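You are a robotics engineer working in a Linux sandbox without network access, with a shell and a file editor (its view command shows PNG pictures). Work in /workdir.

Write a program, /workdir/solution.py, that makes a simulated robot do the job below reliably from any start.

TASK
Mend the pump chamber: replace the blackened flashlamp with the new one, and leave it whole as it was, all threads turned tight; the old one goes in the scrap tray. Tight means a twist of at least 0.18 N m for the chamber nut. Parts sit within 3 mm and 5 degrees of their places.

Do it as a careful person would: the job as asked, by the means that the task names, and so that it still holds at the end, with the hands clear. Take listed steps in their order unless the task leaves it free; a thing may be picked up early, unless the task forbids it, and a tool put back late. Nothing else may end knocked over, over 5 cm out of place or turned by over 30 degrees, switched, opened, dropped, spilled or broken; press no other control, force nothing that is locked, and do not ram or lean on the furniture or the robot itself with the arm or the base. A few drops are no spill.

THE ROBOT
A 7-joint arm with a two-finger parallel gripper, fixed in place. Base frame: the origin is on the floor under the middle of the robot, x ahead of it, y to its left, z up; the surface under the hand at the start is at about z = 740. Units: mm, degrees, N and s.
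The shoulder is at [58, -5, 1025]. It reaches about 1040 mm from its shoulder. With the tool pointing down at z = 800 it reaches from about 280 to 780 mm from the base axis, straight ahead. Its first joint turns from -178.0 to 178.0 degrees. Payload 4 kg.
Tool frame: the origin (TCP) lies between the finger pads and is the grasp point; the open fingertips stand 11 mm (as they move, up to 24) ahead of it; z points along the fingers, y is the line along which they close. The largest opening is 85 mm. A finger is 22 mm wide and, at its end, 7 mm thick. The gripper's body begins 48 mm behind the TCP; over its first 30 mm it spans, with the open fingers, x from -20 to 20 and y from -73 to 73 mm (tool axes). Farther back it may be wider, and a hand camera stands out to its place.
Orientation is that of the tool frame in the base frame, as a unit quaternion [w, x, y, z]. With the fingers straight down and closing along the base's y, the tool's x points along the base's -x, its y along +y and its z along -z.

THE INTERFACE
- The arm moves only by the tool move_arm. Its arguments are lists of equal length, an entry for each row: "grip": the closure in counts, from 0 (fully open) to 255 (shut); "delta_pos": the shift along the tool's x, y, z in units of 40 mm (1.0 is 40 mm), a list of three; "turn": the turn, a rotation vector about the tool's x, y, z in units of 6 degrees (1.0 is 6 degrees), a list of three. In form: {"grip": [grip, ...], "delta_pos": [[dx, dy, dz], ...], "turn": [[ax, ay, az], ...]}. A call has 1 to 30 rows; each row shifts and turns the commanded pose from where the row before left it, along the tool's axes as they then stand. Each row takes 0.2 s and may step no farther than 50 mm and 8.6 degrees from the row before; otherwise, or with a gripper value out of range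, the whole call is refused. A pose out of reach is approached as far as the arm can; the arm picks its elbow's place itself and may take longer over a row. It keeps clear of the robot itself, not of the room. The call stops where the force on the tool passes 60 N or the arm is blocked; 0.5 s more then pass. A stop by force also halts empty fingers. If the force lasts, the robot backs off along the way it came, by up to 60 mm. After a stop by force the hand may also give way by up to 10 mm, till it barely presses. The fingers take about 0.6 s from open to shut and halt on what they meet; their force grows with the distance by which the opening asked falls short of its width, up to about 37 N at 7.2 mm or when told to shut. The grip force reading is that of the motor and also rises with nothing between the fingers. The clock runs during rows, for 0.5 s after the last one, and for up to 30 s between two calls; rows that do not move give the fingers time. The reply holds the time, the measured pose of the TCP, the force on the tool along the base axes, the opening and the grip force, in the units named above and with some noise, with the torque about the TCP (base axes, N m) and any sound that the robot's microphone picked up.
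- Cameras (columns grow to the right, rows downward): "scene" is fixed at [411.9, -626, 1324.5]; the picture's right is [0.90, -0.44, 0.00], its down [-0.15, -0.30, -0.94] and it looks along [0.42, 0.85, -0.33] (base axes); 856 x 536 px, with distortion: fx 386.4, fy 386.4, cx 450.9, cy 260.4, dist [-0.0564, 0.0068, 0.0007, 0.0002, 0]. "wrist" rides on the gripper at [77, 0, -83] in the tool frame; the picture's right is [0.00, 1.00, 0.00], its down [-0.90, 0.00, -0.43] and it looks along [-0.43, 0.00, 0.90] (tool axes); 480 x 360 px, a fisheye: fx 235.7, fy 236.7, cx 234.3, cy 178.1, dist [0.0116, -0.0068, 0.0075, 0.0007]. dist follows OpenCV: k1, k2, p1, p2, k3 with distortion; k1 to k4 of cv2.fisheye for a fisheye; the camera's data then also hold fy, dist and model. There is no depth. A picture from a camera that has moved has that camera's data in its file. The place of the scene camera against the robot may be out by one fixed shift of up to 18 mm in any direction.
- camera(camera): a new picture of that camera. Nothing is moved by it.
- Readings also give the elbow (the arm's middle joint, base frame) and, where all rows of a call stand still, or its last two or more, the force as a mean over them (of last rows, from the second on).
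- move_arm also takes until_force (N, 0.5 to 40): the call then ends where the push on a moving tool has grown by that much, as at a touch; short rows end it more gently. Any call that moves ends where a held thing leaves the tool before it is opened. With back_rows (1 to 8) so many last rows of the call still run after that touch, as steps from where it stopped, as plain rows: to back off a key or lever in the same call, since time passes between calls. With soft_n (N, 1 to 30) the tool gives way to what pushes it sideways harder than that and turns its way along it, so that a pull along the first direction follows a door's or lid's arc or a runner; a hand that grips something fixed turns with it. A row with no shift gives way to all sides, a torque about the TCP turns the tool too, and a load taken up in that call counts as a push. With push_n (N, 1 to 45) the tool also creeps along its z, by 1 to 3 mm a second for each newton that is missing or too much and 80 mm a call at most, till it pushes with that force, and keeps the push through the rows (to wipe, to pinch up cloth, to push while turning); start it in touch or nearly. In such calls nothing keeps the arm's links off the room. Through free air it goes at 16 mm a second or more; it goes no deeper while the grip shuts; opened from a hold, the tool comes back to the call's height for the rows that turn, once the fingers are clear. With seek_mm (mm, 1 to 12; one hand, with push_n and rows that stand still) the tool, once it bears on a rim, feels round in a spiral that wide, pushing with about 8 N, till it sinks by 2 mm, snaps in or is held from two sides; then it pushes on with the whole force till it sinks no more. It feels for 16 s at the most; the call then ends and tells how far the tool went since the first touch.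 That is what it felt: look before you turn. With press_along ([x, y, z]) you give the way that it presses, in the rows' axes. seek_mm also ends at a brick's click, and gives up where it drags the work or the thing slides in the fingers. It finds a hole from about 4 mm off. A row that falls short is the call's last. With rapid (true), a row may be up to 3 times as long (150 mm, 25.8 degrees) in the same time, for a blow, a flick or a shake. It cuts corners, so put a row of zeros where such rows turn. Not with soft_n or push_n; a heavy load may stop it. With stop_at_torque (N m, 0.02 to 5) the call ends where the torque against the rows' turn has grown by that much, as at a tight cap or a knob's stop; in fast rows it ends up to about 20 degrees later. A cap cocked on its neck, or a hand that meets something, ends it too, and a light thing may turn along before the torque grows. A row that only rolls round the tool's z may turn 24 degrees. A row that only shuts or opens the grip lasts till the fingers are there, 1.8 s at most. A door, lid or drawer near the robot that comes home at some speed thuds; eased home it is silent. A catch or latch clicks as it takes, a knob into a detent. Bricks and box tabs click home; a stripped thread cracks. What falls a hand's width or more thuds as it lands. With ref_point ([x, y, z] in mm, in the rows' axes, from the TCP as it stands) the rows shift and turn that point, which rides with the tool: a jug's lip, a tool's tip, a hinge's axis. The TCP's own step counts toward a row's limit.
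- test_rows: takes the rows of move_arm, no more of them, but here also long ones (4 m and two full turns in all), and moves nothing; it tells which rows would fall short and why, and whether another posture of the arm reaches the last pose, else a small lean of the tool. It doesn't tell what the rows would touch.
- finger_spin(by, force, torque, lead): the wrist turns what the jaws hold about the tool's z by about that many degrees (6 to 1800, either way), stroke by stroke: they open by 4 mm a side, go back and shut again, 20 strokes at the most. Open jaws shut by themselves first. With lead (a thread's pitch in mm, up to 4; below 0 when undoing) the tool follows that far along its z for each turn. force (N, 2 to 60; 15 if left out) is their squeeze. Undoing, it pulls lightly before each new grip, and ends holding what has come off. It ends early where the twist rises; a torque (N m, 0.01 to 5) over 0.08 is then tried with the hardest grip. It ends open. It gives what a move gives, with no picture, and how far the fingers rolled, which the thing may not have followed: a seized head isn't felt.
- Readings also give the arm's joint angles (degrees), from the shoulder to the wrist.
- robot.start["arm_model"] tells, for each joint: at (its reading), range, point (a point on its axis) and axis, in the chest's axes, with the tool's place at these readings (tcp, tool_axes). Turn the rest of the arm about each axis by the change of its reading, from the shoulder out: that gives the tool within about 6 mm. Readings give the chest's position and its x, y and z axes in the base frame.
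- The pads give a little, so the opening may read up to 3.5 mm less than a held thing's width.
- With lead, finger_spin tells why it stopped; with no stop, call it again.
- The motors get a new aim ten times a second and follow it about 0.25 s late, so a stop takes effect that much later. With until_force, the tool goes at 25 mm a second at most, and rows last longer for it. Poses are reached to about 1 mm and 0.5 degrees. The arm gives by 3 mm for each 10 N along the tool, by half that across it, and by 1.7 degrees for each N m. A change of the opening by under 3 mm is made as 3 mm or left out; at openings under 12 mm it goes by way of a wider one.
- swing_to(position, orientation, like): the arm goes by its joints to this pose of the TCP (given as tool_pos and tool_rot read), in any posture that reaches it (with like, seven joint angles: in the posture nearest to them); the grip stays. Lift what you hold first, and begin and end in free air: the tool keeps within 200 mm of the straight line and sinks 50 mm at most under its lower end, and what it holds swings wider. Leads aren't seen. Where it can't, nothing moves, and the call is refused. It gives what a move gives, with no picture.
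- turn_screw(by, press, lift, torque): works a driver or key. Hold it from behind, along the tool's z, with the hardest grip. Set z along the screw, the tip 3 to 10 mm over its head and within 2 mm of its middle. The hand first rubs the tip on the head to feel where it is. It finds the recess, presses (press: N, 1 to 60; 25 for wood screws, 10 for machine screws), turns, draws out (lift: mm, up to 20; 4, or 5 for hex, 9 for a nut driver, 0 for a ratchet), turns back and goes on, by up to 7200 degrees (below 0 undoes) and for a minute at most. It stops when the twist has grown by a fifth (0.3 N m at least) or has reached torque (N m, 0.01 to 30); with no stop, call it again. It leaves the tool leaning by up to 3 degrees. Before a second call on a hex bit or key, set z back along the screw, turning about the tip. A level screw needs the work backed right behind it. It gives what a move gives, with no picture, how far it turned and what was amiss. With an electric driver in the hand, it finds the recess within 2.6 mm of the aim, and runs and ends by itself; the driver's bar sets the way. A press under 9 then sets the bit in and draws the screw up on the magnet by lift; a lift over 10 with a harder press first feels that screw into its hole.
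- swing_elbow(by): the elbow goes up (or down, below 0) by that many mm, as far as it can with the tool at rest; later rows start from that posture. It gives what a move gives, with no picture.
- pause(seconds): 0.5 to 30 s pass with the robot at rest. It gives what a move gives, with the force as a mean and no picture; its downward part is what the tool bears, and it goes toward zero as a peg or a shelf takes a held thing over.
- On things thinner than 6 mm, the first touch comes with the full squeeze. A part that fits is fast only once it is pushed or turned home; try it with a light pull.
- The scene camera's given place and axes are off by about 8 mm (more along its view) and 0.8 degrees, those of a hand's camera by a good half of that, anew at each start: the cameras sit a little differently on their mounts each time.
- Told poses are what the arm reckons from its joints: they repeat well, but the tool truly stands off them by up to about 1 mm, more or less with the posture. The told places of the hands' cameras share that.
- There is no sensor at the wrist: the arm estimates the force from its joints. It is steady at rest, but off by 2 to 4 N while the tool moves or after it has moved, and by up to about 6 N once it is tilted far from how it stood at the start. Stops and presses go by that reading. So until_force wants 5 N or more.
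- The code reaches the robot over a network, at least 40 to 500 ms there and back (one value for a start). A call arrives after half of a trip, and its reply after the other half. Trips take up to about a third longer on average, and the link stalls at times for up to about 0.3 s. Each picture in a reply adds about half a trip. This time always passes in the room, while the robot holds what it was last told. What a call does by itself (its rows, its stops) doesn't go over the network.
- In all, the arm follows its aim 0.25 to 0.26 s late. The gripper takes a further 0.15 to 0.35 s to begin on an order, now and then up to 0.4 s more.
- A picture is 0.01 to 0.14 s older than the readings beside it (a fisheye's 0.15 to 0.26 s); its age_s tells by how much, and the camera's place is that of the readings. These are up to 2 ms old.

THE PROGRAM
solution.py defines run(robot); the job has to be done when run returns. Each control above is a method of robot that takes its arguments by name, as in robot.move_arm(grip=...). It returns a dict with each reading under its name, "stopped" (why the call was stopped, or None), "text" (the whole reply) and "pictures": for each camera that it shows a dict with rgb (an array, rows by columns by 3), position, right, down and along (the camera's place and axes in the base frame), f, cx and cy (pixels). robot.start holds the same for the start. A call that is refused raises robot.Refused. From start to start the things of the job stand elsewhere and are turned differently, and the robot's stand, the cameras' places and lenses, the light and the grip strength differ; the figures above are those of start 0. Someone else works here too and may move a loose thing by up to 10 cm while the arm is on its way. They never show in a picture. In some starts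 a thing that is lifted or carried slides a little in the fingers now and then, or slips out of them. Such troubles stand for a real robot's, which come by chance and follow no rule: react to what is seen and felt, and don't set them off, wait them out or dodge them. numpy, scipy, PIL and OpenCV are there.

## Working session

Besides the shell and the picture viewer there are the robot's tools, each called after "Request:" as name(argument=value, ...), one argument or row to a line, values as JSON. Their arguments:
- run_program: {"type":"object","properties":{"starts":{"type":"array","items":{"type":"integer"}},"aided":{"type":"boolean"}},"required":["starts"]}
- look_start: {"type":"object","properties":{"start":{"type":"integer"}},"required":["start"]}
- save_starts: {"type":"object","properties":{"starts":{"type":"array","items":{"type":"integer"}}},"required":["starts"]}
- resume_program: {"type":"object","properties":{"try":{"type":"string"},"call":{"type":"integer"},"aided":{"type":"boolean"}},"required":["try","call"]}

Start 0 reads:
t: 0.0
tool_pos: [538.3, 78.3, 1013.0]
tool_rot: [0.001, -0.001, 1.0, 0.0]
ft_force: [-0.2, 0.0, -0.2]
torque: [0.0, -0.03, -0.01]
finger_gap: 85.1
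grasp_force: 0.0
joint angles: [-21.5, 35.4, -54.9, 78.5, 28.8, 80.4, 147.2]
elbow: [279.9, -95.0, 1370.9]
chest position: [0.0, 0.0, 1024.6]
chest axes: [[1.0, 0.0, 0.0], [0.0, 1.0, 0.0], [0.0, 0.0, 1.0]]
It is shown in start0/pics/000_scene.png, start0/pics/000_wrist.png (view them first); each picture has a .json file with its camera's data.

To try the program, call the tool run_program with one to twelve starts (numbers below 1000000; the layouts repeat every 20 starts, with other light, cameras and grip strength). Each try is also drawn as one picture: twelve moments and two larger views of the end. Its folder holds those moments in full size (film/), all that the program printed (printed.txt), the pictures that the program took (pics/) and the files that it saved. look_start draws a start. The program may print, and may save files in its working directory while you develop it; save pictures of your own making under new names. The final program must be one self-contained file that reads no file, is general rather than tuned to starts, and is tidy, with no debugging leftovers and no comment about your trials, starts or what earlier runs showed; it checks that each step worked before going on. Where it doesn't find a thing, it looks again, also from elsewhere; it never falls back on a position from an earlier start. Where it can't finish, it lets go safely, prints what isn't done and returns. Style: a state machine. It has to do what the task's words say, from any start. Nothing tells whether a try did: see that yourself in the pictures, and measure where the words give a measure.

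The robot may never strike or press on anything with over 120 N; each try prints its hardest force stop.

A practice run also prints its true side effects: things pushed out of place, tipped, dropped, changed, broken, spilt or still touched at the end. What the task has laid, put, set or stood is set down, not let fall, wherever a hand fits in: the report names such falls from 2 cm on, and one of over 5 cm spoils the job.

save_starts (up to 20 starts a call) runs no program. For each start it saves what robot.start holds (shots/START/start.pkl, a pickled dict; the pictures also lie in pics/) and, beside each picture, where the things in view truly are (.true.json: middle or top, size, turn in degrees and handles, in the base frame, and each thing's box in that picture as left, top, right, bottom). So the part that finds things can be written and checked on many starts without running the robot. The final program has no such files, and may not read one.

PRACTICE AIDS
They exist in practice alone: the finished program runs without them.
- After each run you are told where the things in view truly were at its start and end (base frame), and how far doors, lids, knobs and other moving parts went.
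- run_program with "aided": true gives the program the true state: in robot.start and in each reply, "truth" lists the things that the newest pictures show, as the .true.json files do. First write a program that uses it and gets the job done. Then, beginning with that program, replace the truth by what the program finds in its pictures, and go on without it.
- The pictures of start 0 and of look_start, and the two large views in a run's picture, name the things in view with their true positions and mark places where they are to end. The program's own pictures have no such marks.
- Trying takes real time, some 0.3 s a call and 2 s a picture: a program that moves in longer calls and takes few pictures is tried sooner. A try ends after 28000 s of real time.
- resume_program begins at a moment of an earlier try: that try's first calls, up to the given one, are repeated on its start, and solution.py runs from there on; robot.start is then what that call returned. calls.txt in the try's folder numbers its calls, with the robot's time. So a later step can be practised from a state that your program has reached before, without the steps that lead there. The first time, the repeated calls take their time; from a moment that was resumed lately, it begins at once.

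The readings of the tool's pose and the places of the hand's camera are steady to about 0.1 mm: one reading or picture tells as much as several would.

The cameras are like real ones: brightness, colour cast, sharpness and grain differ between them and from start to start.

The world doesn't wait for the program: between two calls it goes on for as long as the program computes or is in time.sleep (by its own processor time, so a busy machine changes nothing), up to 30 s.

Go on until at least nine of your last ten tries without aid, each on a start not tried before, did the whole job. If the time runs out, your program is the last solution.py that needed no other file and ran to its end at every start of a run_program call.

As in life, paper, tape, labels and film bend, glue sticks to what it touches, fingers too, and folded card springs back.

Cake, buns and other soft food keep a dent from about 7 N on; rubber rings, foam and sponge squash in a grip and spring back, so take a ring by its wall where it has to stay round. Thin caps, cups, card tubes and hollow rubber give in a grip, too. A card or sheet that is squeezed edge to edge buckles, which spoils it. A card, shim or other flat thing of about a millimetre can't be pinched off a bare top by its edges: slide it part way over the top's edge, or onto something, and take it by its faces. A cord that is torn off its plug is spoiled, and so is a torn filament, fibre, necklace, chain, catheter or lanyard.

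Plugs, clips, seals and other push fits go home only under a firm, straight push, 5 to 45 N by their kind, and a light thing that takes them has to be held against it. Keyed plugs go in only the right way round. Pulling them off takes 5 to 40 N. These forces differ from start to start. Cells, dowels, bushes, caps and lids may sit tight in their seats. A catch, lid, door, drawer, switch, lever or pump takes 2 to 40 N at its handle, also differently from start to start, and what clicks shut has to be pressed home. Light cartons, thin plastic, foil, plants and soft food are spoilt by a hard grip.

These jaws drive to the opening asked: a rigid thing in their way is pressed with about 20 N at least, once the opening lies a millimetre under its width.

```bash
cd /workdir; ls -laR . | head -50; cat start0/pics/*.json
```

```text
.:
total 16
drwxr-xr-x  4 agent agent 4096 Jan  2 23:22 .
drwxr-xr-x 22 root  root  4096 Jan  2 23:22 ..
drwxr-xr-x  2 agent agent 4096 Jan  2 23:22 pics
drwxr-xr-x  3 agent agent 4096 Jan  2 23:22 start0

./pics:
total 8
drwxr-xr-x 2 agent agent 4096 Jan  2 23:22 .
drwxr-xr-x 4 agent agent 4096 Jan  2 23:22 ..

./start0:
total 12
drwxr-xr-x 3 agent agent 4096 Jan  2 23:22 .
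drwxr-xr-x 4 agent agent 4096 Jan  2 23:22 ..
drwxr-xr-x 2 agent agent 4096 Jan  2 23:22 pics

./start0/pics:
total 904
drwxr-xr-x 2 agent agent   4096 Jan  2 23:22 .
drwxr-xr-x 3 agent agent   4096 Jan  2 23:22 ..
-rw-r--r-- 1 agent agent    275 Jan  1  1970 000_scene.json
-rw-r--r-- 1 agent agent 616273 Jan  1  1970 000_scene.png
-rw-r--r-- 1 agent agent    265 Jan  1  1970 000_wrist.json
-rw-r--r-- 1 agent agent 288835 Jan  1  1970 000_wrist.png
{"position": [411.9, -626.0, 1324.5], "right": [0.8962, -0.4436, 0.0], "down": [-0.1475, -0.2979, -0.9431], "along": [0.4184, 0.8453, -0.3324], "f": 386.4, "cx": 450.9, "cy": 260.4, "fy": 386.4, "dist": [-0.0564, 0.0068, 0.0007, 0.0002, 0], "model": "radial", "age_s": 0.073}{"position": [460.7, 79.8, 1096.0], "right": [-0.0009, 1.0, 0.0007], "down": [0.901, 0.0005, 0.4337], "along": [0.4337, 0.001, -0.901], "f": 235.7, "cx": 234.3, "cy": 178.1, "fy": 236.7, "dist": [0.0116, -0.0068, 0.0075, 0.0007], "model": "fisheye", "age_s": 0.217}
```

View /workdir/start0/pics/000_scene.png

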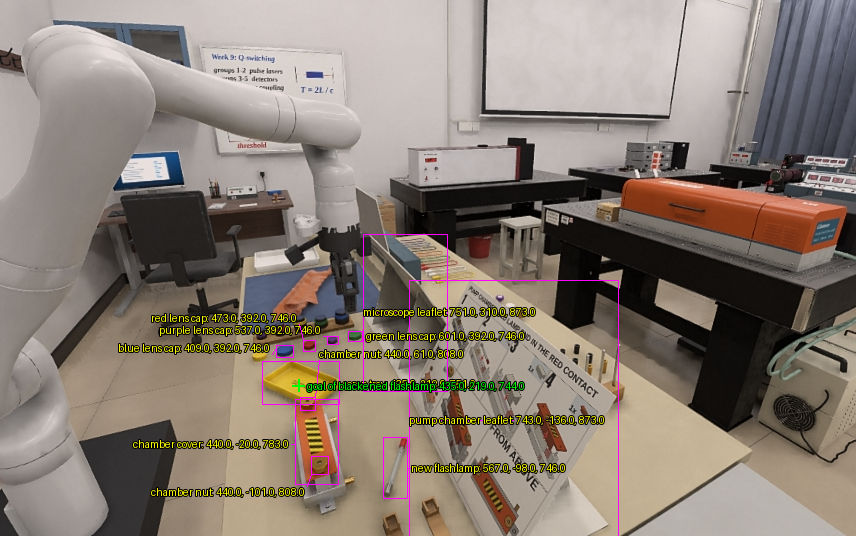

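View /workdir/start0/pics/000_wrist.png

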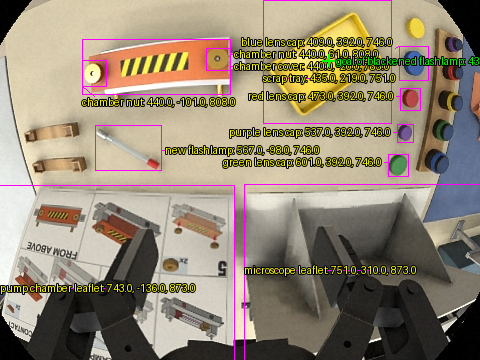

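Request:
save_starts(
  starts=[0,1,2,3,4,5,6,7,8,9,10,11,12,13,14,15,16,17,18,19],
)

```text
shots/0: start.pkl, pics/000_scene.true.json, pics/000_wrist.true.json
shots/1: start.pkl, pics/000_scene.true.json, pics/000_wrist.true.json
shots/2: start.pkl, pics/000_scene.true.json, pics/000_wrist.true.json
shots/3: start.pkl, pics/000_scene.true.json, pics/000_wrist.true.json
shots/4: start.pkl, pics/000_scene.true.json, pics/000_wrist.true.json
shots/5: start.pkl, pics/000_scene.true.json, pics/000_wrist.true.json
shots/6: start.pkl, pics/000_scene.true.json, pics/000_wrist.true.json
shots/7: start.pkl, pics/000_scene.true.json, pics/000_wrist.true.json
shots/8: start.pkl, pics/000_scene.true.json, pics/000_wrist.true.json
shots/9: start.pkl, pics/000_scene.true.json, pics/000_wrist.true.json
shots/10: start.pkl, pics/000_scene.true.json, pics/000_wrist.true.json
shots/11: start.pkl, pics/000_scene.true.json, pics/000_wrist.true.json
shots/12: start.pkl, pics/000_scene.true.json, pics/000_wrist.true.json
shots/13: start.pkl, pics/000_scene.true.json, pics/000_wrist.true.json
shots/14: start.pkl, pics/000_scene.true.json, pics/000_wrist.true.json
shots/15: start.pkl, pics/000_scene.true.json, pics/000_wrist.true.json
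shots/16: start.pkl, pics/000_scene.true.json, pics/000_wrist.true.json
shots/17: start.pkl, pics/000_scene.true.json, pics/000_wrist.true.json
shots/18: start.pkl, pics/000_scene.true.json, pics/000_wrist.true.json
shots/19: start.pkl, pics/000_scene.true.json, pics/000_wrist.true.json
```

```bash
cd /workdir; ls -R shots/0; cat shots/0/pics/000_scene.true.json; echo; cat shots/0/pics/000_wrist.true.json; python3 -c "
import pickle
d=pickle.load(open('shots/0/start.pkl','rb'))
for k,v in d.items():
    if k!='pictures': print(k,':',v)
for c,p in d['pictures'].items():
    print(c,{k:(v if k!='rgb' else v.shape) for k,v in p.items()})
"; nproc; free -g; python3 -V; pip list 2>/dev/null
```

```text
shots/0:
pics
start.pkl

shots/0/pics:
000_scene.json
000_scene.png
000_scene.true.json
000_wrist.json
000_wrist.png
000_wrist.true.json
{"time_s": 0.0, "things": [{"name": "new flashlamp", "centre": [567.0, -98.0, 746.0], "size": [122.0, 12.0, 12.0], "yaw": 57.0, "tilt": 0, "foot_top_z": [740.0, 752.0], "box": [383, 437, 407, 498]}, {"name": "chamber cover", "centre": [440.0, -20.0, 783.0], "size": [188.0, 50.0, 35.0], "yaw": -90.0, "tilt": 0, "foot_top_z": [766.0, 801.0], "box": [295, 399, 338, 484]}, {"name": "chamber nut", "centre": [440.0, 61.0, 808.0], "size": [26.0, 26.0, 14.0], "yaw": -90.0, "tilt": 0, "foot_top_z": [801.0, 815.0], "box": [300, 397, 315, 410]}, {"name": "chamber nut", "centre": [440.0, -101.0, 808.0], "size": [26.0, 26.0, 14.0], "yaw": -90.0, "tilt": 0, "foot_top_z": [801.0, 815.0], "box": [311, 456, 328, 474]}, {"name": "scrap tray", "top": [435.0, 219.0, 744.0], "size": [155.0, 80.0], "yaw": -53.0}, {"name": "scrap tray", "centre": [435.0, 219.0, 751.0], "size": [165.0, 90.0, 22.0], "yaw": -53.0, "tilt": 0, "foot_top_z": [740.0, 762.0], "box": [262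, 361, 339, 404]}, {"name": "pump chamber leaflet", "centre": [743.0, -136.0, 873.0], "size": [420.0, 193.0, 265.0], "yaw": -92.0, "tilt": 0, "foot_top_z": [740.0, 1005.0], "box": [409, 280, 618, 562]}, {"name": "microscope leaflet", "centre": [751.0, 310.0, 873.0], "size": [420.0, 193.0, 265.0], "yaw": 90.0, "tilt": 0, "foot_top_z": [740.0, 1005.0], "box": [363, 234, 447, 391]}, {"name": "purple lens cap", "centre": [537.0, 392.0, 746.0], "size": [28.0, 28.0, 12.0], "yaw": -90.0, "tilt": 0, "foot_top_z": [740.0, 752.0], "box": [327, 336, 338, 344]}, {"name": "green lens cap", "centre": [601.0, 392.0, 746.0], "size": [40.0, 40.0, 12.0], "yaw": -90.0, "tilt": 0, "foot_top_z": [740.0, 752.0], "box": [348, 331, 362, 341]}, {"name": "red lens cap", "centre": [473.0, 392.0, 746.0], "size": [32.0, 32.0, 12.0], "yaw": -90.0, "tilt": 0, "foot_top_z": [740.0, 752.0], "box": [303, 340, 315, 351]}, {"name": "blue lens cap", "centre": [409.0, 392.0, 746.0], "size": [44.0, 44.0, 12.0], "yaw": -90.0, "tilt": 0, "foot_top_z": [740.0, 752.0], "box": [276, 345, 293, 357]}]}
{"time_s": 0.0, "things": [{"name": "new flashlamp", "centre": [567.0, -98.0, 746.0], "size": [122.0, 12.0, 12.0], "yaw": 57.0, "tilt": 0, "foot_top_z": [740.0, 752.0], "box": [95, 125, 161, 170]}, {"name": "chamber cover", "centre": [440.0, -20.0, 783.0], "size": [188.0, 50.0, 35.0], "yaw": -90.0, "tilt": 0, "foot_top_z": [766.0, 801.0], "box": [82, 39, 230, 94]}, {"name": "chamber nut", "centre": [440.0, 61.0, 808.0], "size": [26.0, 26.0, 14.0], "yaw": -90.0, "tilt": 0, "foot_top_z": [801.0, 815.0], "box": [206, 48, 230, 70]}, {"name": "chamber nut", "centre": [440.0, -101.0, 808.0], "size": [26.0, 26.0, 14.0], "yaw": -90.0, "tilt": 0, "foot_top_z": [801.0, 815.0], "box": [82, 60, 106, 86]}, {"name": "scrap tray", "top":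 [435.0, 219.0, 744.0], "size": [155.0, 80.0], "yaw": -53.0}, {"name": "scrap tray", "centre": [435.0, 219.0, 751.0], "size": [165.0, 90.0, 22.0], "yaw": -53.0, "tilt": 0, "foot_top_z": [740.0, 762.0], "box": [263, 0, 391, 123]}, {"name": "pump chamber leaflet", "centre": [743.0, -136.0, 873.0], "size": [420.0, 193.0, 265.0], "yaw": -92.0, "tilt": 0, "foot_top_z": [740.0, 1005.0], "box": [-26, 185, 234, 388]}, {"name": "microscope leaflet", "centre": [751.0, 310.0, 873.0], "size": [420.0, 193.0, 265.0], "yaw": 90.0, "tilt": 0, "foot_top_z": [740.0, 1005.0], "box": [244, 184, 507, 361]}, {"name": "purple lens cap", "centre": [537.0, 392.0, 746.0], "size": [28.0, 28.0, 12.0], "yaw": -90.0, "tilt": 0, "foot_top_z": [740.0, 752.0], "box": [397, 124, 413, 142]}, {"name": "green lens cap", "centre": [601.0, 392.0, 746.0], "size": [40.0, 40.0, 12.0], "yaw": -90.0, "tilt": 0, "foot_top_z": [740.0, 752.0], "box": [388, 154, 408, 176]}, {"name": "red lens cap", "centre": [473.0, 392.0, 746.0], "size": [32.0, 32.0, 12.0], "yaw": -90.0, "tilt": 0, "foot_top_z": [740.0, 752.0], "box": [400, 88, 420, 110]}, {"name": "blue lens cap", "centre": [409.0, 392.0, 746.0], "size": [44.0, 44.0, 12.0], "yaw": -90.0, "tilt": 0, "foot_top_z": [740.0, 752.0], "box": [399, 46, 428, 80]}]}stopped : None
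text : t: 0.0
tool_pos: [538.3, 78.3, 1013.0]
tool_rot: [0.001, -0.001, 1.0, 0.0]
ft_force: [-0.2, 0.0, -0.2]
torque: [0.0, -0.03, -0.01]
finger_gap: 85.1
grasp_force: 0.0
joint angles: [-21.5, 35.4, -54.9, 78.5, 28.8, 80.4, 147.2]
elbow: [279.9, -95.0, 1370.9]
chest position: [0.0, 0.0, 1024.6]
chest axes: [[1.0, 0.0, 0.0], [0.0, 1.0, 0.0], [0.0, 0.0, 1.0]]
t : 0.0
tool_pos : [538.3, 78.3, 1013.0]
tool_rot : [0.001, -0.001, 1.0, 0.0]
ft_force : [-0.2, 0.0, -0.2]
torque : [0.0, -0.03, -0.01]
finger_gap : 85.1
grasp_force : 0.0
joint angles : [-21.5, 35.4, -54.9, 78.5, 28.8, 80.4, 147.2]
elbow : [279.9, -95.0, 1370.9]
chest position : [0.0, 0.0, 1024.6]
chest axes : [[1.0, 0.0, 0.0], [0.0, 1.0, 0.0], [0.0, 0.0, 1.0]]
arm_model : {'at': [-21.55, 35.4, -54.95, 78.5, 28.78, 80.45, 147.21], 'range': [[-175.0, 175.0], [-126.0, 126.0], [-175.0, 175.0], [2.0, 145.0], [-175.0, 175.0], [-117.0, 117.0], [-175.0, 175.0]], 'point': [[60.0, 0.0, -128.4], [58.0, -5.0, 0.0], [169.0, -55.7, 171.5], [279.8, -95.5, 346.0], [449.9, 21.1, 314.9], [537.6, 77.9, 297.6], [537.9, 78.2, 130.2]], 'axis': [[0.0, 0.0, 1.0], [0.3673, 0.9301, 0.0], [-0.5388, 0.2127, -0.8152], [-0.4098, 0.7793, 0.4742], [-0.8287, -0.5353, 0.1635], [-0.5427, 0.8399, -0.0009], [-0.0025, -0.0006, 1.0]], 'slides': [False, False, False, False, False, False, False], 'tcp': [538.2, 78.2, -11.9], 'tool_axes': [[-1.0, -0.0013, -0.0025], [-0.0013, 1.0, 0.0006], [0.0025, 0.0006, -1.0]]}
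scene {'position': array([ 411.9, -626. , 1324.5]), 'right': array([ 0.8962, -0.4436,  0.    ]), 'down': array([-0.1475, -0.2979, -0.9431]), 'along': array([ 0.4184,  0.8453, -0.3324]), 'f': 386.4, 'cx': 450.9, 'cy': 260.4, 'fy': 386.4, 'dist': array([-0.0564,  0.0068,  0.0007,  0.0002,  0.    ]), 'model': 'radial', 'age_s': 0.073, 'rgb': (536, 856, 3)}
wrist {'position': array([ 460.7,   79.8, 1096. ]), 'right': array([-9.e-04,  1.e+00,  7.e-04]), 'down': array([9.010e-01, 5.000e-04, 4.337e-01]), 'along': array([ 0.4337,  0.001 , -0.901 ]), 'f': 235.7, 'cx': 234.3, 'cy': 178.1, 'fy': 236.7, 'dist': array([ 0.0116, -0.0068,  0.0075,  0.0007]), 'model': 'fisheye', 'age_s': 0.217, 'rgb': (360, 480, 3)}
2
               total        used        free      shared  buff/cache   available
Mem:               3           0           3           0           0           3
Swap:              0           0           0
Python 3.13.15
```

```bash
cd /workdir; mkdir -p v; python3 -c "
import pickle,cv2,numpy as np,json
print(cv2.__version__)
ims=[];sc=[]
for s in range(20):
    d=pickle.load(open(f'shots/{s}/start.pkl','rb'))
    ims.append(d['pictures']['wrist']['rgb']); sc.append(d['pictures']['scene']['rgb'])
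    print(s,d['tool_pos'],d['tool_rot'],d['joint angles'],d['chest position'],d['pictures']['scene']['position'],d['pictures']['scene']['rgb'].shape,d['pictures']['wrist']['f'])
    seen={}
    for c in ('scene','wrist'):
      for t in json.load(open(f'shots/{s}/pics/000_{c}.true.json'))['things']:
        if 'centre' in t: seen.setdefault((t['name'],tuple(t['centre']),tuple(t['size']),t['yaw']),[]).append(c[0])
    for k,v in seen.items(): print('    ',k,v)
for j in range(2):
  g=np.vstack([np.hstack(ims[j*12+i*3:j*12+i*3+3]) for i in range(4 if j==0 else 2)])
  cv2.imwrite(f'v/w{j}.png',g[...,::-1])
g=np.vstack([np.hstack(ims[12+i*4:12+i*4+4]) for i in range(2)]);cv2.imwrite('v/w1.png',g[...,::-1])
im=sc[0][260:536,240:640]; cv2.imwrite('v/s0.png',cv2.resize(im,None,fx=4,fy=4,interpolation=cv2.INTER_CUBIC)[...,::-1])
"
```

```text
4.12.0
0 [538.3, 78.3, 1013.0] [0.001, -0.001, 1.0, 0.0] [-21.5, 35.4, -54.9, 78.5, 28.8, 80.4, 147.2] [0.0, 0.0, 1024.6] [ 411.9 -626.  1324.5] (536, 856, 3) 235.7
     ('new flashlamp', (567.0, -98.0, 746.0), (122.0, 12.0, 12.0), 57.0) ['s', 'w']
     ('chamber cover', (440.0, -20.0, 783.0), (188.0, 50.0, 35.0), -90.0) ['s', 'w']
     ('chamber nut', (440.0, 61.0, 808.0), (26.0, 26.0, 14.0), -90.0) ['s', 'w']
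     ('chamber nut', (440.0, -101.0, 808.0), (26.0, 26.0, 14.0), -90.0) ['s', 'w']
     ('scrap tray', (435.0, 219.0, 751.0), (165.0, 90.0, 22.0), -53.0) ['s', 'w']
     ('pump chamber leaflet', (743.0, -136.0, 873.0), (420.0, 193.0, 265.0), -92.0) ['s', 'w']
     ('microscope leaflet', (751.0, 310.0, 873.0), (420.0, 193.0, 265.0), 90.0) ['s', 'w']
     ('purple lens cap', (537.0, 392.0, 746.0), (28.0, 28.0, 12.0), -90.0) ['s', 'w']
     ('green lens cap', (601.0, 392.0, 746.0), (40.0, 40.0, 12.0), -90.0) ['s', 'w']
     ('red lens cap', (473.0, 392.0, 746.0), (32.0, 32.0, 12.0), -90.0) ['s', 'w']
     ('blue lens cap', (409.0, 392.0, 746.0), (44.0, 44.0, 12.0), -90.0) ['s', 'w']
1 [478.2, -258.8, 1044.1] [0.001, 0.0, 1.0, 0.0] [-12.4, 27.1, 32.3, 74.6, -14.3, 82.2, -136.1] [-0.1, 0.2, 1024.7] [ 401.4  627.7 1316.3] (536, 856, 3) 235.7
     ('new flashlamp', (486.0, -323.0, 746.0), (122.0, 12.0, 12.0), 136.0) ['s', 'w']
     ('chamber cover', (490.0, -20.0, 783.0), (188.0, 50.0, 35.0), -90.0) ['s', 'w']
     ('chamber nut', (490.0, 61.0, 808.0), (26.0, 26.0, 14.0), -90.0) ['s', 'w']
     ('chamber nut', (490.0, -101.0, 808.0), (26.0, 26.0, 14.0), -90.0) ['s', 'w']
     ('pump chamber leaflet', (778.0, -122.0, 873.0), (420.0, 193.0, 265.0), -90.0) ['s', 'w']
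2 [431.2, -159.2, 1088.4] [0.0, 0.001, 1.0, 0.0] [-1.4, 13.0, 28.5, 85.1, -6.1, 83.5, -150.1] [-0.2, 0.0, 1024.8] [ 414.7  636.3 1473.8] (536, 856, 3) 235.7
     ('new flashlamp', (585.0, -15.0, 746.0), (122.0, 12.0, 12.0), 114.0) ['s', 'w']
     ('chamber cover', (490.0, -20.0, 783.0), (188.0, 50.0, 35.0), -90.0) ['s', 'w']
     ('chamber nut', (490.0, 61.0, 808.0), (26.0, 26.0, 14.0), -90.0) ['s', 'w']
     ('chamber nut', (490.0, -101.0, 808.0), (26.0, 26.0, 14.0), -90.0) ['s', 'w']
     ('pump chamber leaflet', (782.0, -125.0, 873.0), (420.0, 193.0, 265.0), -92.0) ['s', 'w']
3 [351.0, 297.4, 1031.7] [0.0, -0.001, 1.0, 0.0] [43.0, 15.9, -3.2, 90.5, 0.9, 73.6, 133.7] [-0.1, -0.2, 1024.9] [ 224.7 -477.3 1317.4] (536, 856, 3) 235.7
     ('new flashlamp', (497.0, -231.0, 746.0), (122.0, 12.0, 12.0), -63.0) ['s', 'w']
     ('chamber cover', (540.0, -20.0, 783.0), (188.0, 50.0, 35.0), -90.0) ['s', 'w']
     ('chamber nut', (540.0, 61.0, 808.0), (26.0, 26.0, 14.0), -90.0) ['s', 'w']
     ('chamber nut', (540.0, -101.0, 808.0), (26.0, 26.0, 14.0), -90.0) ['s', 'w']
     ('yellow lens cap', (445.0, 392.0, 746.0), (36.0, 36.0, 12.0), -90.0) ['s', 'w']
     ('blue lens cap', (509.0, 392.0, 746.0), (44.0, 44.0, 12.0), -90.0) ['s', 'w']
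     ('red lens cap', (573.0, 392.0, 746.0), (32.0, 32.0, 12.0), -90.0) ['s', 'w']
     ('purple lens cap', (637.0, 392.0, 746.0), (28.0, 28.0, 12.0), -90.0) ['s', 'w']
     ('scrap tray', (659.0, 249.0, 751.0), (165.0, 90.0, 22.0), -94.0) ['s', 'w']
4 [511.5, -96.2, 1027.6] [0.001, -0.001, 1.0, 0.0] [17.8, 25.8, 46.6, 83.8, -18.8, 78.4, -150.3] [0.0, 0.1, 1024.7] [  76.2  496.6 1323.5] (536, 856, 3) 235.7
     ('new flashlamp', (518.0, -173.0, 746.0), (122.0, 12.0, 12.0), -1.0) ['s', 'w']
     ('chamber cover', (490.0, -20.0, 783.0), (188.0, 50.0, 35.0), -90.0) ['s', 'w']
     ('chamber nut', (490.0, 61.0, 808.0), (26.0, 26.0, 14.0), -90.0) ['s', 'w']
     ('chamber nut', (490.0, -101.0, 808.0), (26.0, 26.0, 14.0), -90.0) ['s', 'w']
     ('pump chamber leaflet', (804.0, -133.0, 873.0), (420.0, 193.0, 265.0), -84.0) ['s', 'w']
     ('scrap tray', (602.0, 165.0, 751.0), (165.0, 90.0, 22.0), -73.0) ['s', 'w']
5 [429.8, -163.3, 1066.3] [0.0, 0.001, 1.0, 0.0] [-4.3, 13.4, 25.5, 88.4, -5.8, 79.5, -149.8] [-0.1, -0.1, 1024.9] [  69.7 -483.4 1481.9] (536, 856, 3) 235.7
     ('new flashlamp', (619.0, -120.0, 746.0), (122.0, 12.0, 12.0), 58.0) ['s', 'w']
     ('chamber cover', (540.0, 30.0, 783.0), (188.0, 50.0, 35.0), -90.0) ['s', 'w']
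     ('chamber nut', (540.0, 111.0, 808.0), (26.0, 26.0, 14.0), -90.0) ['s', 'w']
     ('chamber nut', (540.0, -51.0, 808.0), (26.0, 26.0, 14.0), -90.0) ['s', 'w']
6 [485.3, -244.5, 1008.5] [0.0, 0.001, 1.0, 0.0] [-8.0, 28.7, 35.9, 79.9, -16.8, 76.7, -135.7] [0.0, -0.1, 1024.9] [  62.   481.5 1475.9] (536, 856, 3) 235.7
     ('new flashlamp', (517.0, -149.0, 746.0), (122.0, 12.0, 12.0), -116.0) ['s', 'w']
     ('chamber cover', (590.0, 30.0, 783.0), (188.0, 50.0, 35.0), -90.0) ['s', 'w']
     ('chamber nut', (590.0, 111.0, 808.0), (26.0, 26.0, 14.0), -90.0) ['s', 'w']
     ('chamber nut', (590.0, -51.0, 808.0), (26.0, 26.0, 14.0), -90.0) ['s', 'w']
     ('pump chamber leaflet', (868.0, -83.0, 873.0), (420.0, 193.0, 265.0), -86.0) ['s', 'w']
7 [500.1, -95.9, 1035.2] [0.001, 0.001, 1.0, -0.001] [20.2, 24.4, 49.5, 85.0, -18.7, 79.0, -149.8] [-0.1, -0.0, 1024.9] [  66.3 -499.6 1470.6] (536, 856, 3) 235.7
     ('new flashlamp', (494.0, -199.0, 746.0), (122.0, 12.0, 12.0), 80.0) ['s', 'w']
     ('chamber cover', (540.0, -20.0, 783.0), (188.0, 50.0, 35.0), -90.0) ['s', 'w']
     ('chamber nut', (540.0, 61.0, 808.0), (26.0, 26.0, 14.0), -90.0) ['s', 'w']
     ('chamber nut', (540.0, -101.0, 808.0), (26.0, 26.0, 14.0), -90.0) ['s', 'w']
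     ('pump chamber leaflet', (827.0, -137.0, 873.0), (420.0, 193.0, 265.0), -92.0) ['s', 'w']
8 [473.0, 157.1, 1044.6] [0.0, 0.0, 1.0, 0.0] [-11.3, 26.2, -49.9, 82.7, 20.0, 80.4, 141.0] [0.1, 0.0, 1024.6] [ 221.1  632.6 1471.4] (536, 856, 3) 235.7
     ('new flashlamp', (650.0, 23.0, 746.0), (122.0, 12.0, 12.0), 147.0) ['s', 'w']
     ('chamber cover', (540.0, 80.0, 783.0), (188.0, 50.0, 35.0), -90.0) ['s', 'w']
     ('chamber nut', (540.0, 161.0, 808.0), (26.0, 26.0, 14.0), -90.0) ['s', 'w']
     ('chamber nut', (540.0, -1.0, 808.0), (26.0, 26.0, 14.0), -90.0) ['s', 'w']
     ('scrap tray', (624.0, 354.0, 751.0), (165.0, 90.0, 22.0), -83.0) ['s', 'w']
     ('yellow lens cap', (445.0, 492.0, 746.0), (36.0, 36.0, 12.0), -90.0) ['s', 'w']
     ('blue lens cap', (509.0, 492.0, 746.0), (44.0, 44.0, 12.0), -90.0) ['s', 'w']
9 [415.9, -198.6, 1112.0] [0.0, 0.0, 1.0, 0.0] [-4.7, 13.6, 32.8, 80.6, -7.3, 88.0, -143.0] [-0.2, -0.1, 1024.9] [  72.6  646.6 1477.1] (536, 856, 3) 235.7
     ('new flashlamp', (672.0, 54.0, 746.0), (122.0, 12.0, 12.0), -77.0) ['s', 'w']
     ('chamber cover', (540.0, 80.0, 783.0), (188.0, 50.0, 35.0), -90.0) ['s', 'w']
     ('chamber nut', (540.0, 161.0, 808.0), (26.0, 26.0, 14.0), -90.0) ['s', 'w']
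     ('chamber nut', (540.0, -1.0, 808.0), (26.0, 26.0, 14.0), -90.0) ['s', 'w']
10 [333.9, 298.1, 1111.4] [-0.001, 0.0, 1.0, 0.0] [47.9, 12.5, 1.0, 80.2, -0.3, 87.4, 133.0] [-0.1, -0.0, 1024.9] [ 415.2  495.1 1470.4] (536, 856, 3) 235.7
     ('new flashlamp', (631.0, -120.0, 746.0), (122.0, 12.0, 12.0), -136.0) ['s', 'w']
     ('chamber cover', (540.0, -20.0, 783.0), (188.0, 50.0, 35.0), -90.0) ['s', 'w']
     ('chamber nut', (540.0, 61.0, 808.0), (26.0, 26.0, 14.0), -90.0) ['s', 'w']
     ('chamber nut', (540.0, -101.0, 808.0), (26.0, 26.0, 14.0), -90.0) ['s', 'w']
     ('yellow lens cap', (445.0, 392.0, 746.0), (36.0, 36.0, 12.0), -90.0) ['s', 'w']
     ('blue lens cap', (509.0, 392.0, 746.0), (44.0, 44.0, 12.0), -90.0) ['s', 'w']
     ('red lens cap', (573.0, 392.0, 746.0), (32.0, 32.0, 12.0), -90.0) ['s', 'w']
11 [395.3, -205.7, 1106.8] [0.0, 0.0, 1.0, 0.0] [-3.6, 11.7, 35.7, 84.0, -6.8, 86.5, -140.8] [0.1, -0.0, 1024.8] [ 390.9 -635.5 1471.2] (536, 856, 3) 235.7
     ('new flashlamp', (652.0, -266.0, 746.0), (122.0, 12.0, 12.0), 116.0) ['s', 'w']
     ('chamber cover', (640.0, -70.0, 783.0), (188.0, 50.0, 35.0), -90.0) ['s', 'w']
     ('chamber nut', (640.0, 11.0, 808.0), (26.0, 26.0, 14.0), -90.0) ['s', 'w']
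     ('chamber nut', (640.0, -151.0, 808.0), (26.0, 26.0, 14.0), -90.0) ['s', 'w']
12 [492.8, -229.9, 1041.3] [0.001, 0.001, 1.0, -0.001] [-5.1, 27.8, 38.3, 75.7, -17.0, 82.1, -137.7] [-0.1, -0.1, 1024.7] [ 239.   489.2 1475.7] (536, 856, 3) 235.7
     ('new flashlamp', (661.0, -85.0, 746.0), (122.0, 12.0, 12.0), 175.0) ['s', 'w']
     ('chamber cover', (540.0, -70.0, 783.0), (188.0, 50.0, 35.0), -90.0) ['s', 'w']
     ('chamber nut', (540.0, 11.0, 808.0), (26.0, 26.0, 14.0), -90.0) ['s', 'w']
     ('chamber nut', (540.0, -151.0, 808.0), (26.0, 26.0, 14.0), -90.0) ['s', 'w']
     ('pump chamber leaflet', (844.0, -181.0, 873.0), (420.0, 193.0, 265.0), -89.0) ['s', 'w']
13 [411.7, 204.2, 1111.0] [0.0, 0.0, 1.0, 0.0] [9.9, 14.7, -27.1, 79.2, 6.7, 87.7, 143.4] [-0.1, -0.1, 1024.7] [ 404.2 -476.1 1319.1] (536, 856, 3) 235.7
     ('new flashlamp', (566.0, 8.0, 746.0), (122.0, 12.0, 12.0), -87.0) ['s', 'w']
     ('chamber cover', (440.0, 30.0, 783.0), (188.0, 50.0, 35.0), -90.0) ['s', 'w']
     ('chamber nut', (440.0, 111.0, 808.0), (26.0, 26.0, 14.0), -90.0) ['s', 'w']
     ('chamber nut', (440.0, -51.0, 808.0), (26.0, 26.0, 14.0), -90.0) ['s', 'w']
     ('scrap tray', (501.0, 294.0, 751.0), (165.0, 90.0, 22.0), -98.0) ['s', 'w']
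     ('blue lens cap', (409.0, 442.0, 746.0), (44.0, 44.0, 12.0), -90.0) ['s', 'w']
     ('red lens cap', (473.0, 442.0, 746.0), (32.0, 32.0, 12.0), -90.0) ['s', 'w']
     ('yellow lens cap', (345.0, 442.0, 746.0), (36.0, 36.0, 12.0), -90.0) ['s', 'w']
14 [503.2, -206.0, 1007.8] [0.0, -0.001, 1.0, -0.001] [-0.2, 29.3, 40.6, 80.6, -19.0, 76.9, -138.5] [-0.0, 0.1, 1024.9] [  67.9  633.  1479.7] (536, 856, 3) 235.7
     ('new flashlamp', (720.0, -61.0, 746.0), (122.0, 12.0, 12.0), -96.0) ['s', 'w']
     ('chamber cover', (590.0, 30.0, 783.0), (188.0, 50.0, 35.0), -90.0) ['s', 'w']
     ('chamber nut', (590.0, 111.0, 808.0), (26.0, 26.0, 14.0), -90.0) ['s', 'w']
     ('chamber nut', (590.0, -51.0, 808.0), (26.0, 26.0, 14.0), -90.0) ['s', 'w']
     ('pump chamber leaflet', (877.0, -77.0, 873.0), (420.0, 193.0, 265.0), -93.0) ['s', 'w']
15 [389.9, -297.3, 1044.7] [0.0, 0.0, 1.0, 0.0] [-35.8, 18.9, 9.0, 83.8, -3.0, 77.5, -135.0] [0.3, 0.0, 1024.8] [  71.3  493.4 1476.3] (536, 856, 3) 235.7
     ('new flashlamp', (489.0, -276.0, 746.0), (122.0, 12.0, 12.0), 58.0) ['s', 'w']
     ('chamber cover', (540.0, -20.0, 783.0), (188.0, 50.0, 35.0), -90.0) ['s', 'w']
     ('chamber nut', (540.0, 61.0, 808.0), (26.0, 26.0, 14.0), -90.0) ['s', 'w']
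     ('chamber nut', (540.0, -101.0, 808.0), (26.0, 26.0, 14.0), -90.0) ['s', 'w']
16 [530.6, -110.2, 1042.3] [0.001, -0.001, 1.0, 0.0] [13.5, 27.9, 44.3, 77.1, -19.3, 82.4, -150.0] [-0.0, 0.0, 1024.8] [  61.9 -485.9 1472.3] (536, 856, 3) 235.7
     ('new flashlamp', (479.0, -173.0, 746.0), (122.0, 12.0, 12.0), 36.0) ['s', 'w']
     ('chamber cover', (490.0, -20.0, 783.0), (188.0, 50.0, 35.0), -90.0) ['s', 'w']
     ('chamber nut', (490.0, 61.0, 808.0), (26.0, 26.0, 14.0), -90.0) ['s', 'w']
     ('chamber nut', (490.0, -101.0, 808.0), (26.0, 26.0, 14.0), -90.0) ['s', 'w']
     ('pump chamber leaflet', (806.0, -141.0, 873.0), (420.0, 193.0, 265.0), -88.0) ['s', 'w']
     ('scrap tray', (555.0, 221.0, 751.0), (165.0, 90.0, 22.0), -70.0) ['s', 'w']
17 [489.8, -235.9, 1062.7] [0.0, -0.001, 1.0, 0.0] [-8.2, 26.8, 34.9, 72.2, -15.0, 85.5, -138.6] [-0.0, -0.2, 1024.8] [ 216.8 -480.6 1473.4] (536, 856, 3) 235.7
     ('new flashlamp', (381.0, -110.0, 746.0), (122.0, 12.0, 12.0), -5.0) ['s', 'w']
     ('chamber cover', (440.0, 30.0, 783.0), (188.0, 50.0, 35.0), -90.0) ['s', 'w']
     ('chamber nut', (440.0, 111.0, 808.0), (26.0, 26.0, 14.0), -90.0) ['s', 'w']
     ('chamber nut', (440.0, -51.0, 808.0), (26.0, 26.0, 14.0), -90.0) ['s', 'w']
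     ('pump chamber leaflet', (738.0, -79.0, 873.0), (420.0, 193.0, 265.0), -89.0) ['s', 'w']
18 [493.2, -237.4, 1007.5] [0.0, 0.0, 1.0, 0.0] [-7.5, 29.1, 35.1, 79.3, -16.6, 76.8, -137.1] [0.0, -0.1, 1024.6] [ 220.8  479.2 1314.6] (536, 856, 3) 235.7
     ('new flashlamp', (571.0, 36.0, 746.0), (122.0, 12.0, 12.0), 134.0) ['s', 'w']
     ('chamber cover', (440.0, -20.0, 783.0), (188.0, 50.0, 35.0), -90.0) ['s', 'w']
     ('chamber nut', (440.0, 61.0, 808.0), (26.0, 26.0, 14.0), -90.0) ['s', 'w']
     ('chamber nut', (440.0, -101.0, 808.0), (26.0, 26.0, 14.0), -90.0) ['s', 'w']
     ('pump chamber leaflet', (744.0, -135.0, 873.0), (420.0, 193.0, 265.0), -90.0) ['s', 'w']
19 [414.4, -162.8, 1107.0] [0.0, 0.0, 1.0, 0.0] [1.2, 10.9, 32.7, 84.5, -5.9, 86.3, -148.6] [0.0, 0.0, 1024.8] [  71.9  487.6 1480.8] (536, 856, 3) 235.7
     ('new flashlamp', (665.0, -132.0, 746.0), (122.0, 12.0, 12.0), 81.0) ['s', 'w']
     ('chamber cover', (540.0, -70.0, 783.0), (188.0, 50.0, 35.0), -90.0) ['s', 'w']
     ('chamber nut', (540.0, 11.0, 808.0), (26.0, 26.0, 14.0), -90.0) ['s', 'w']
     ('chamber nut', (540.0, -151.0, 808.0), (26.0, 26.0, 14.0), -90.0) ['s', 'w']
```

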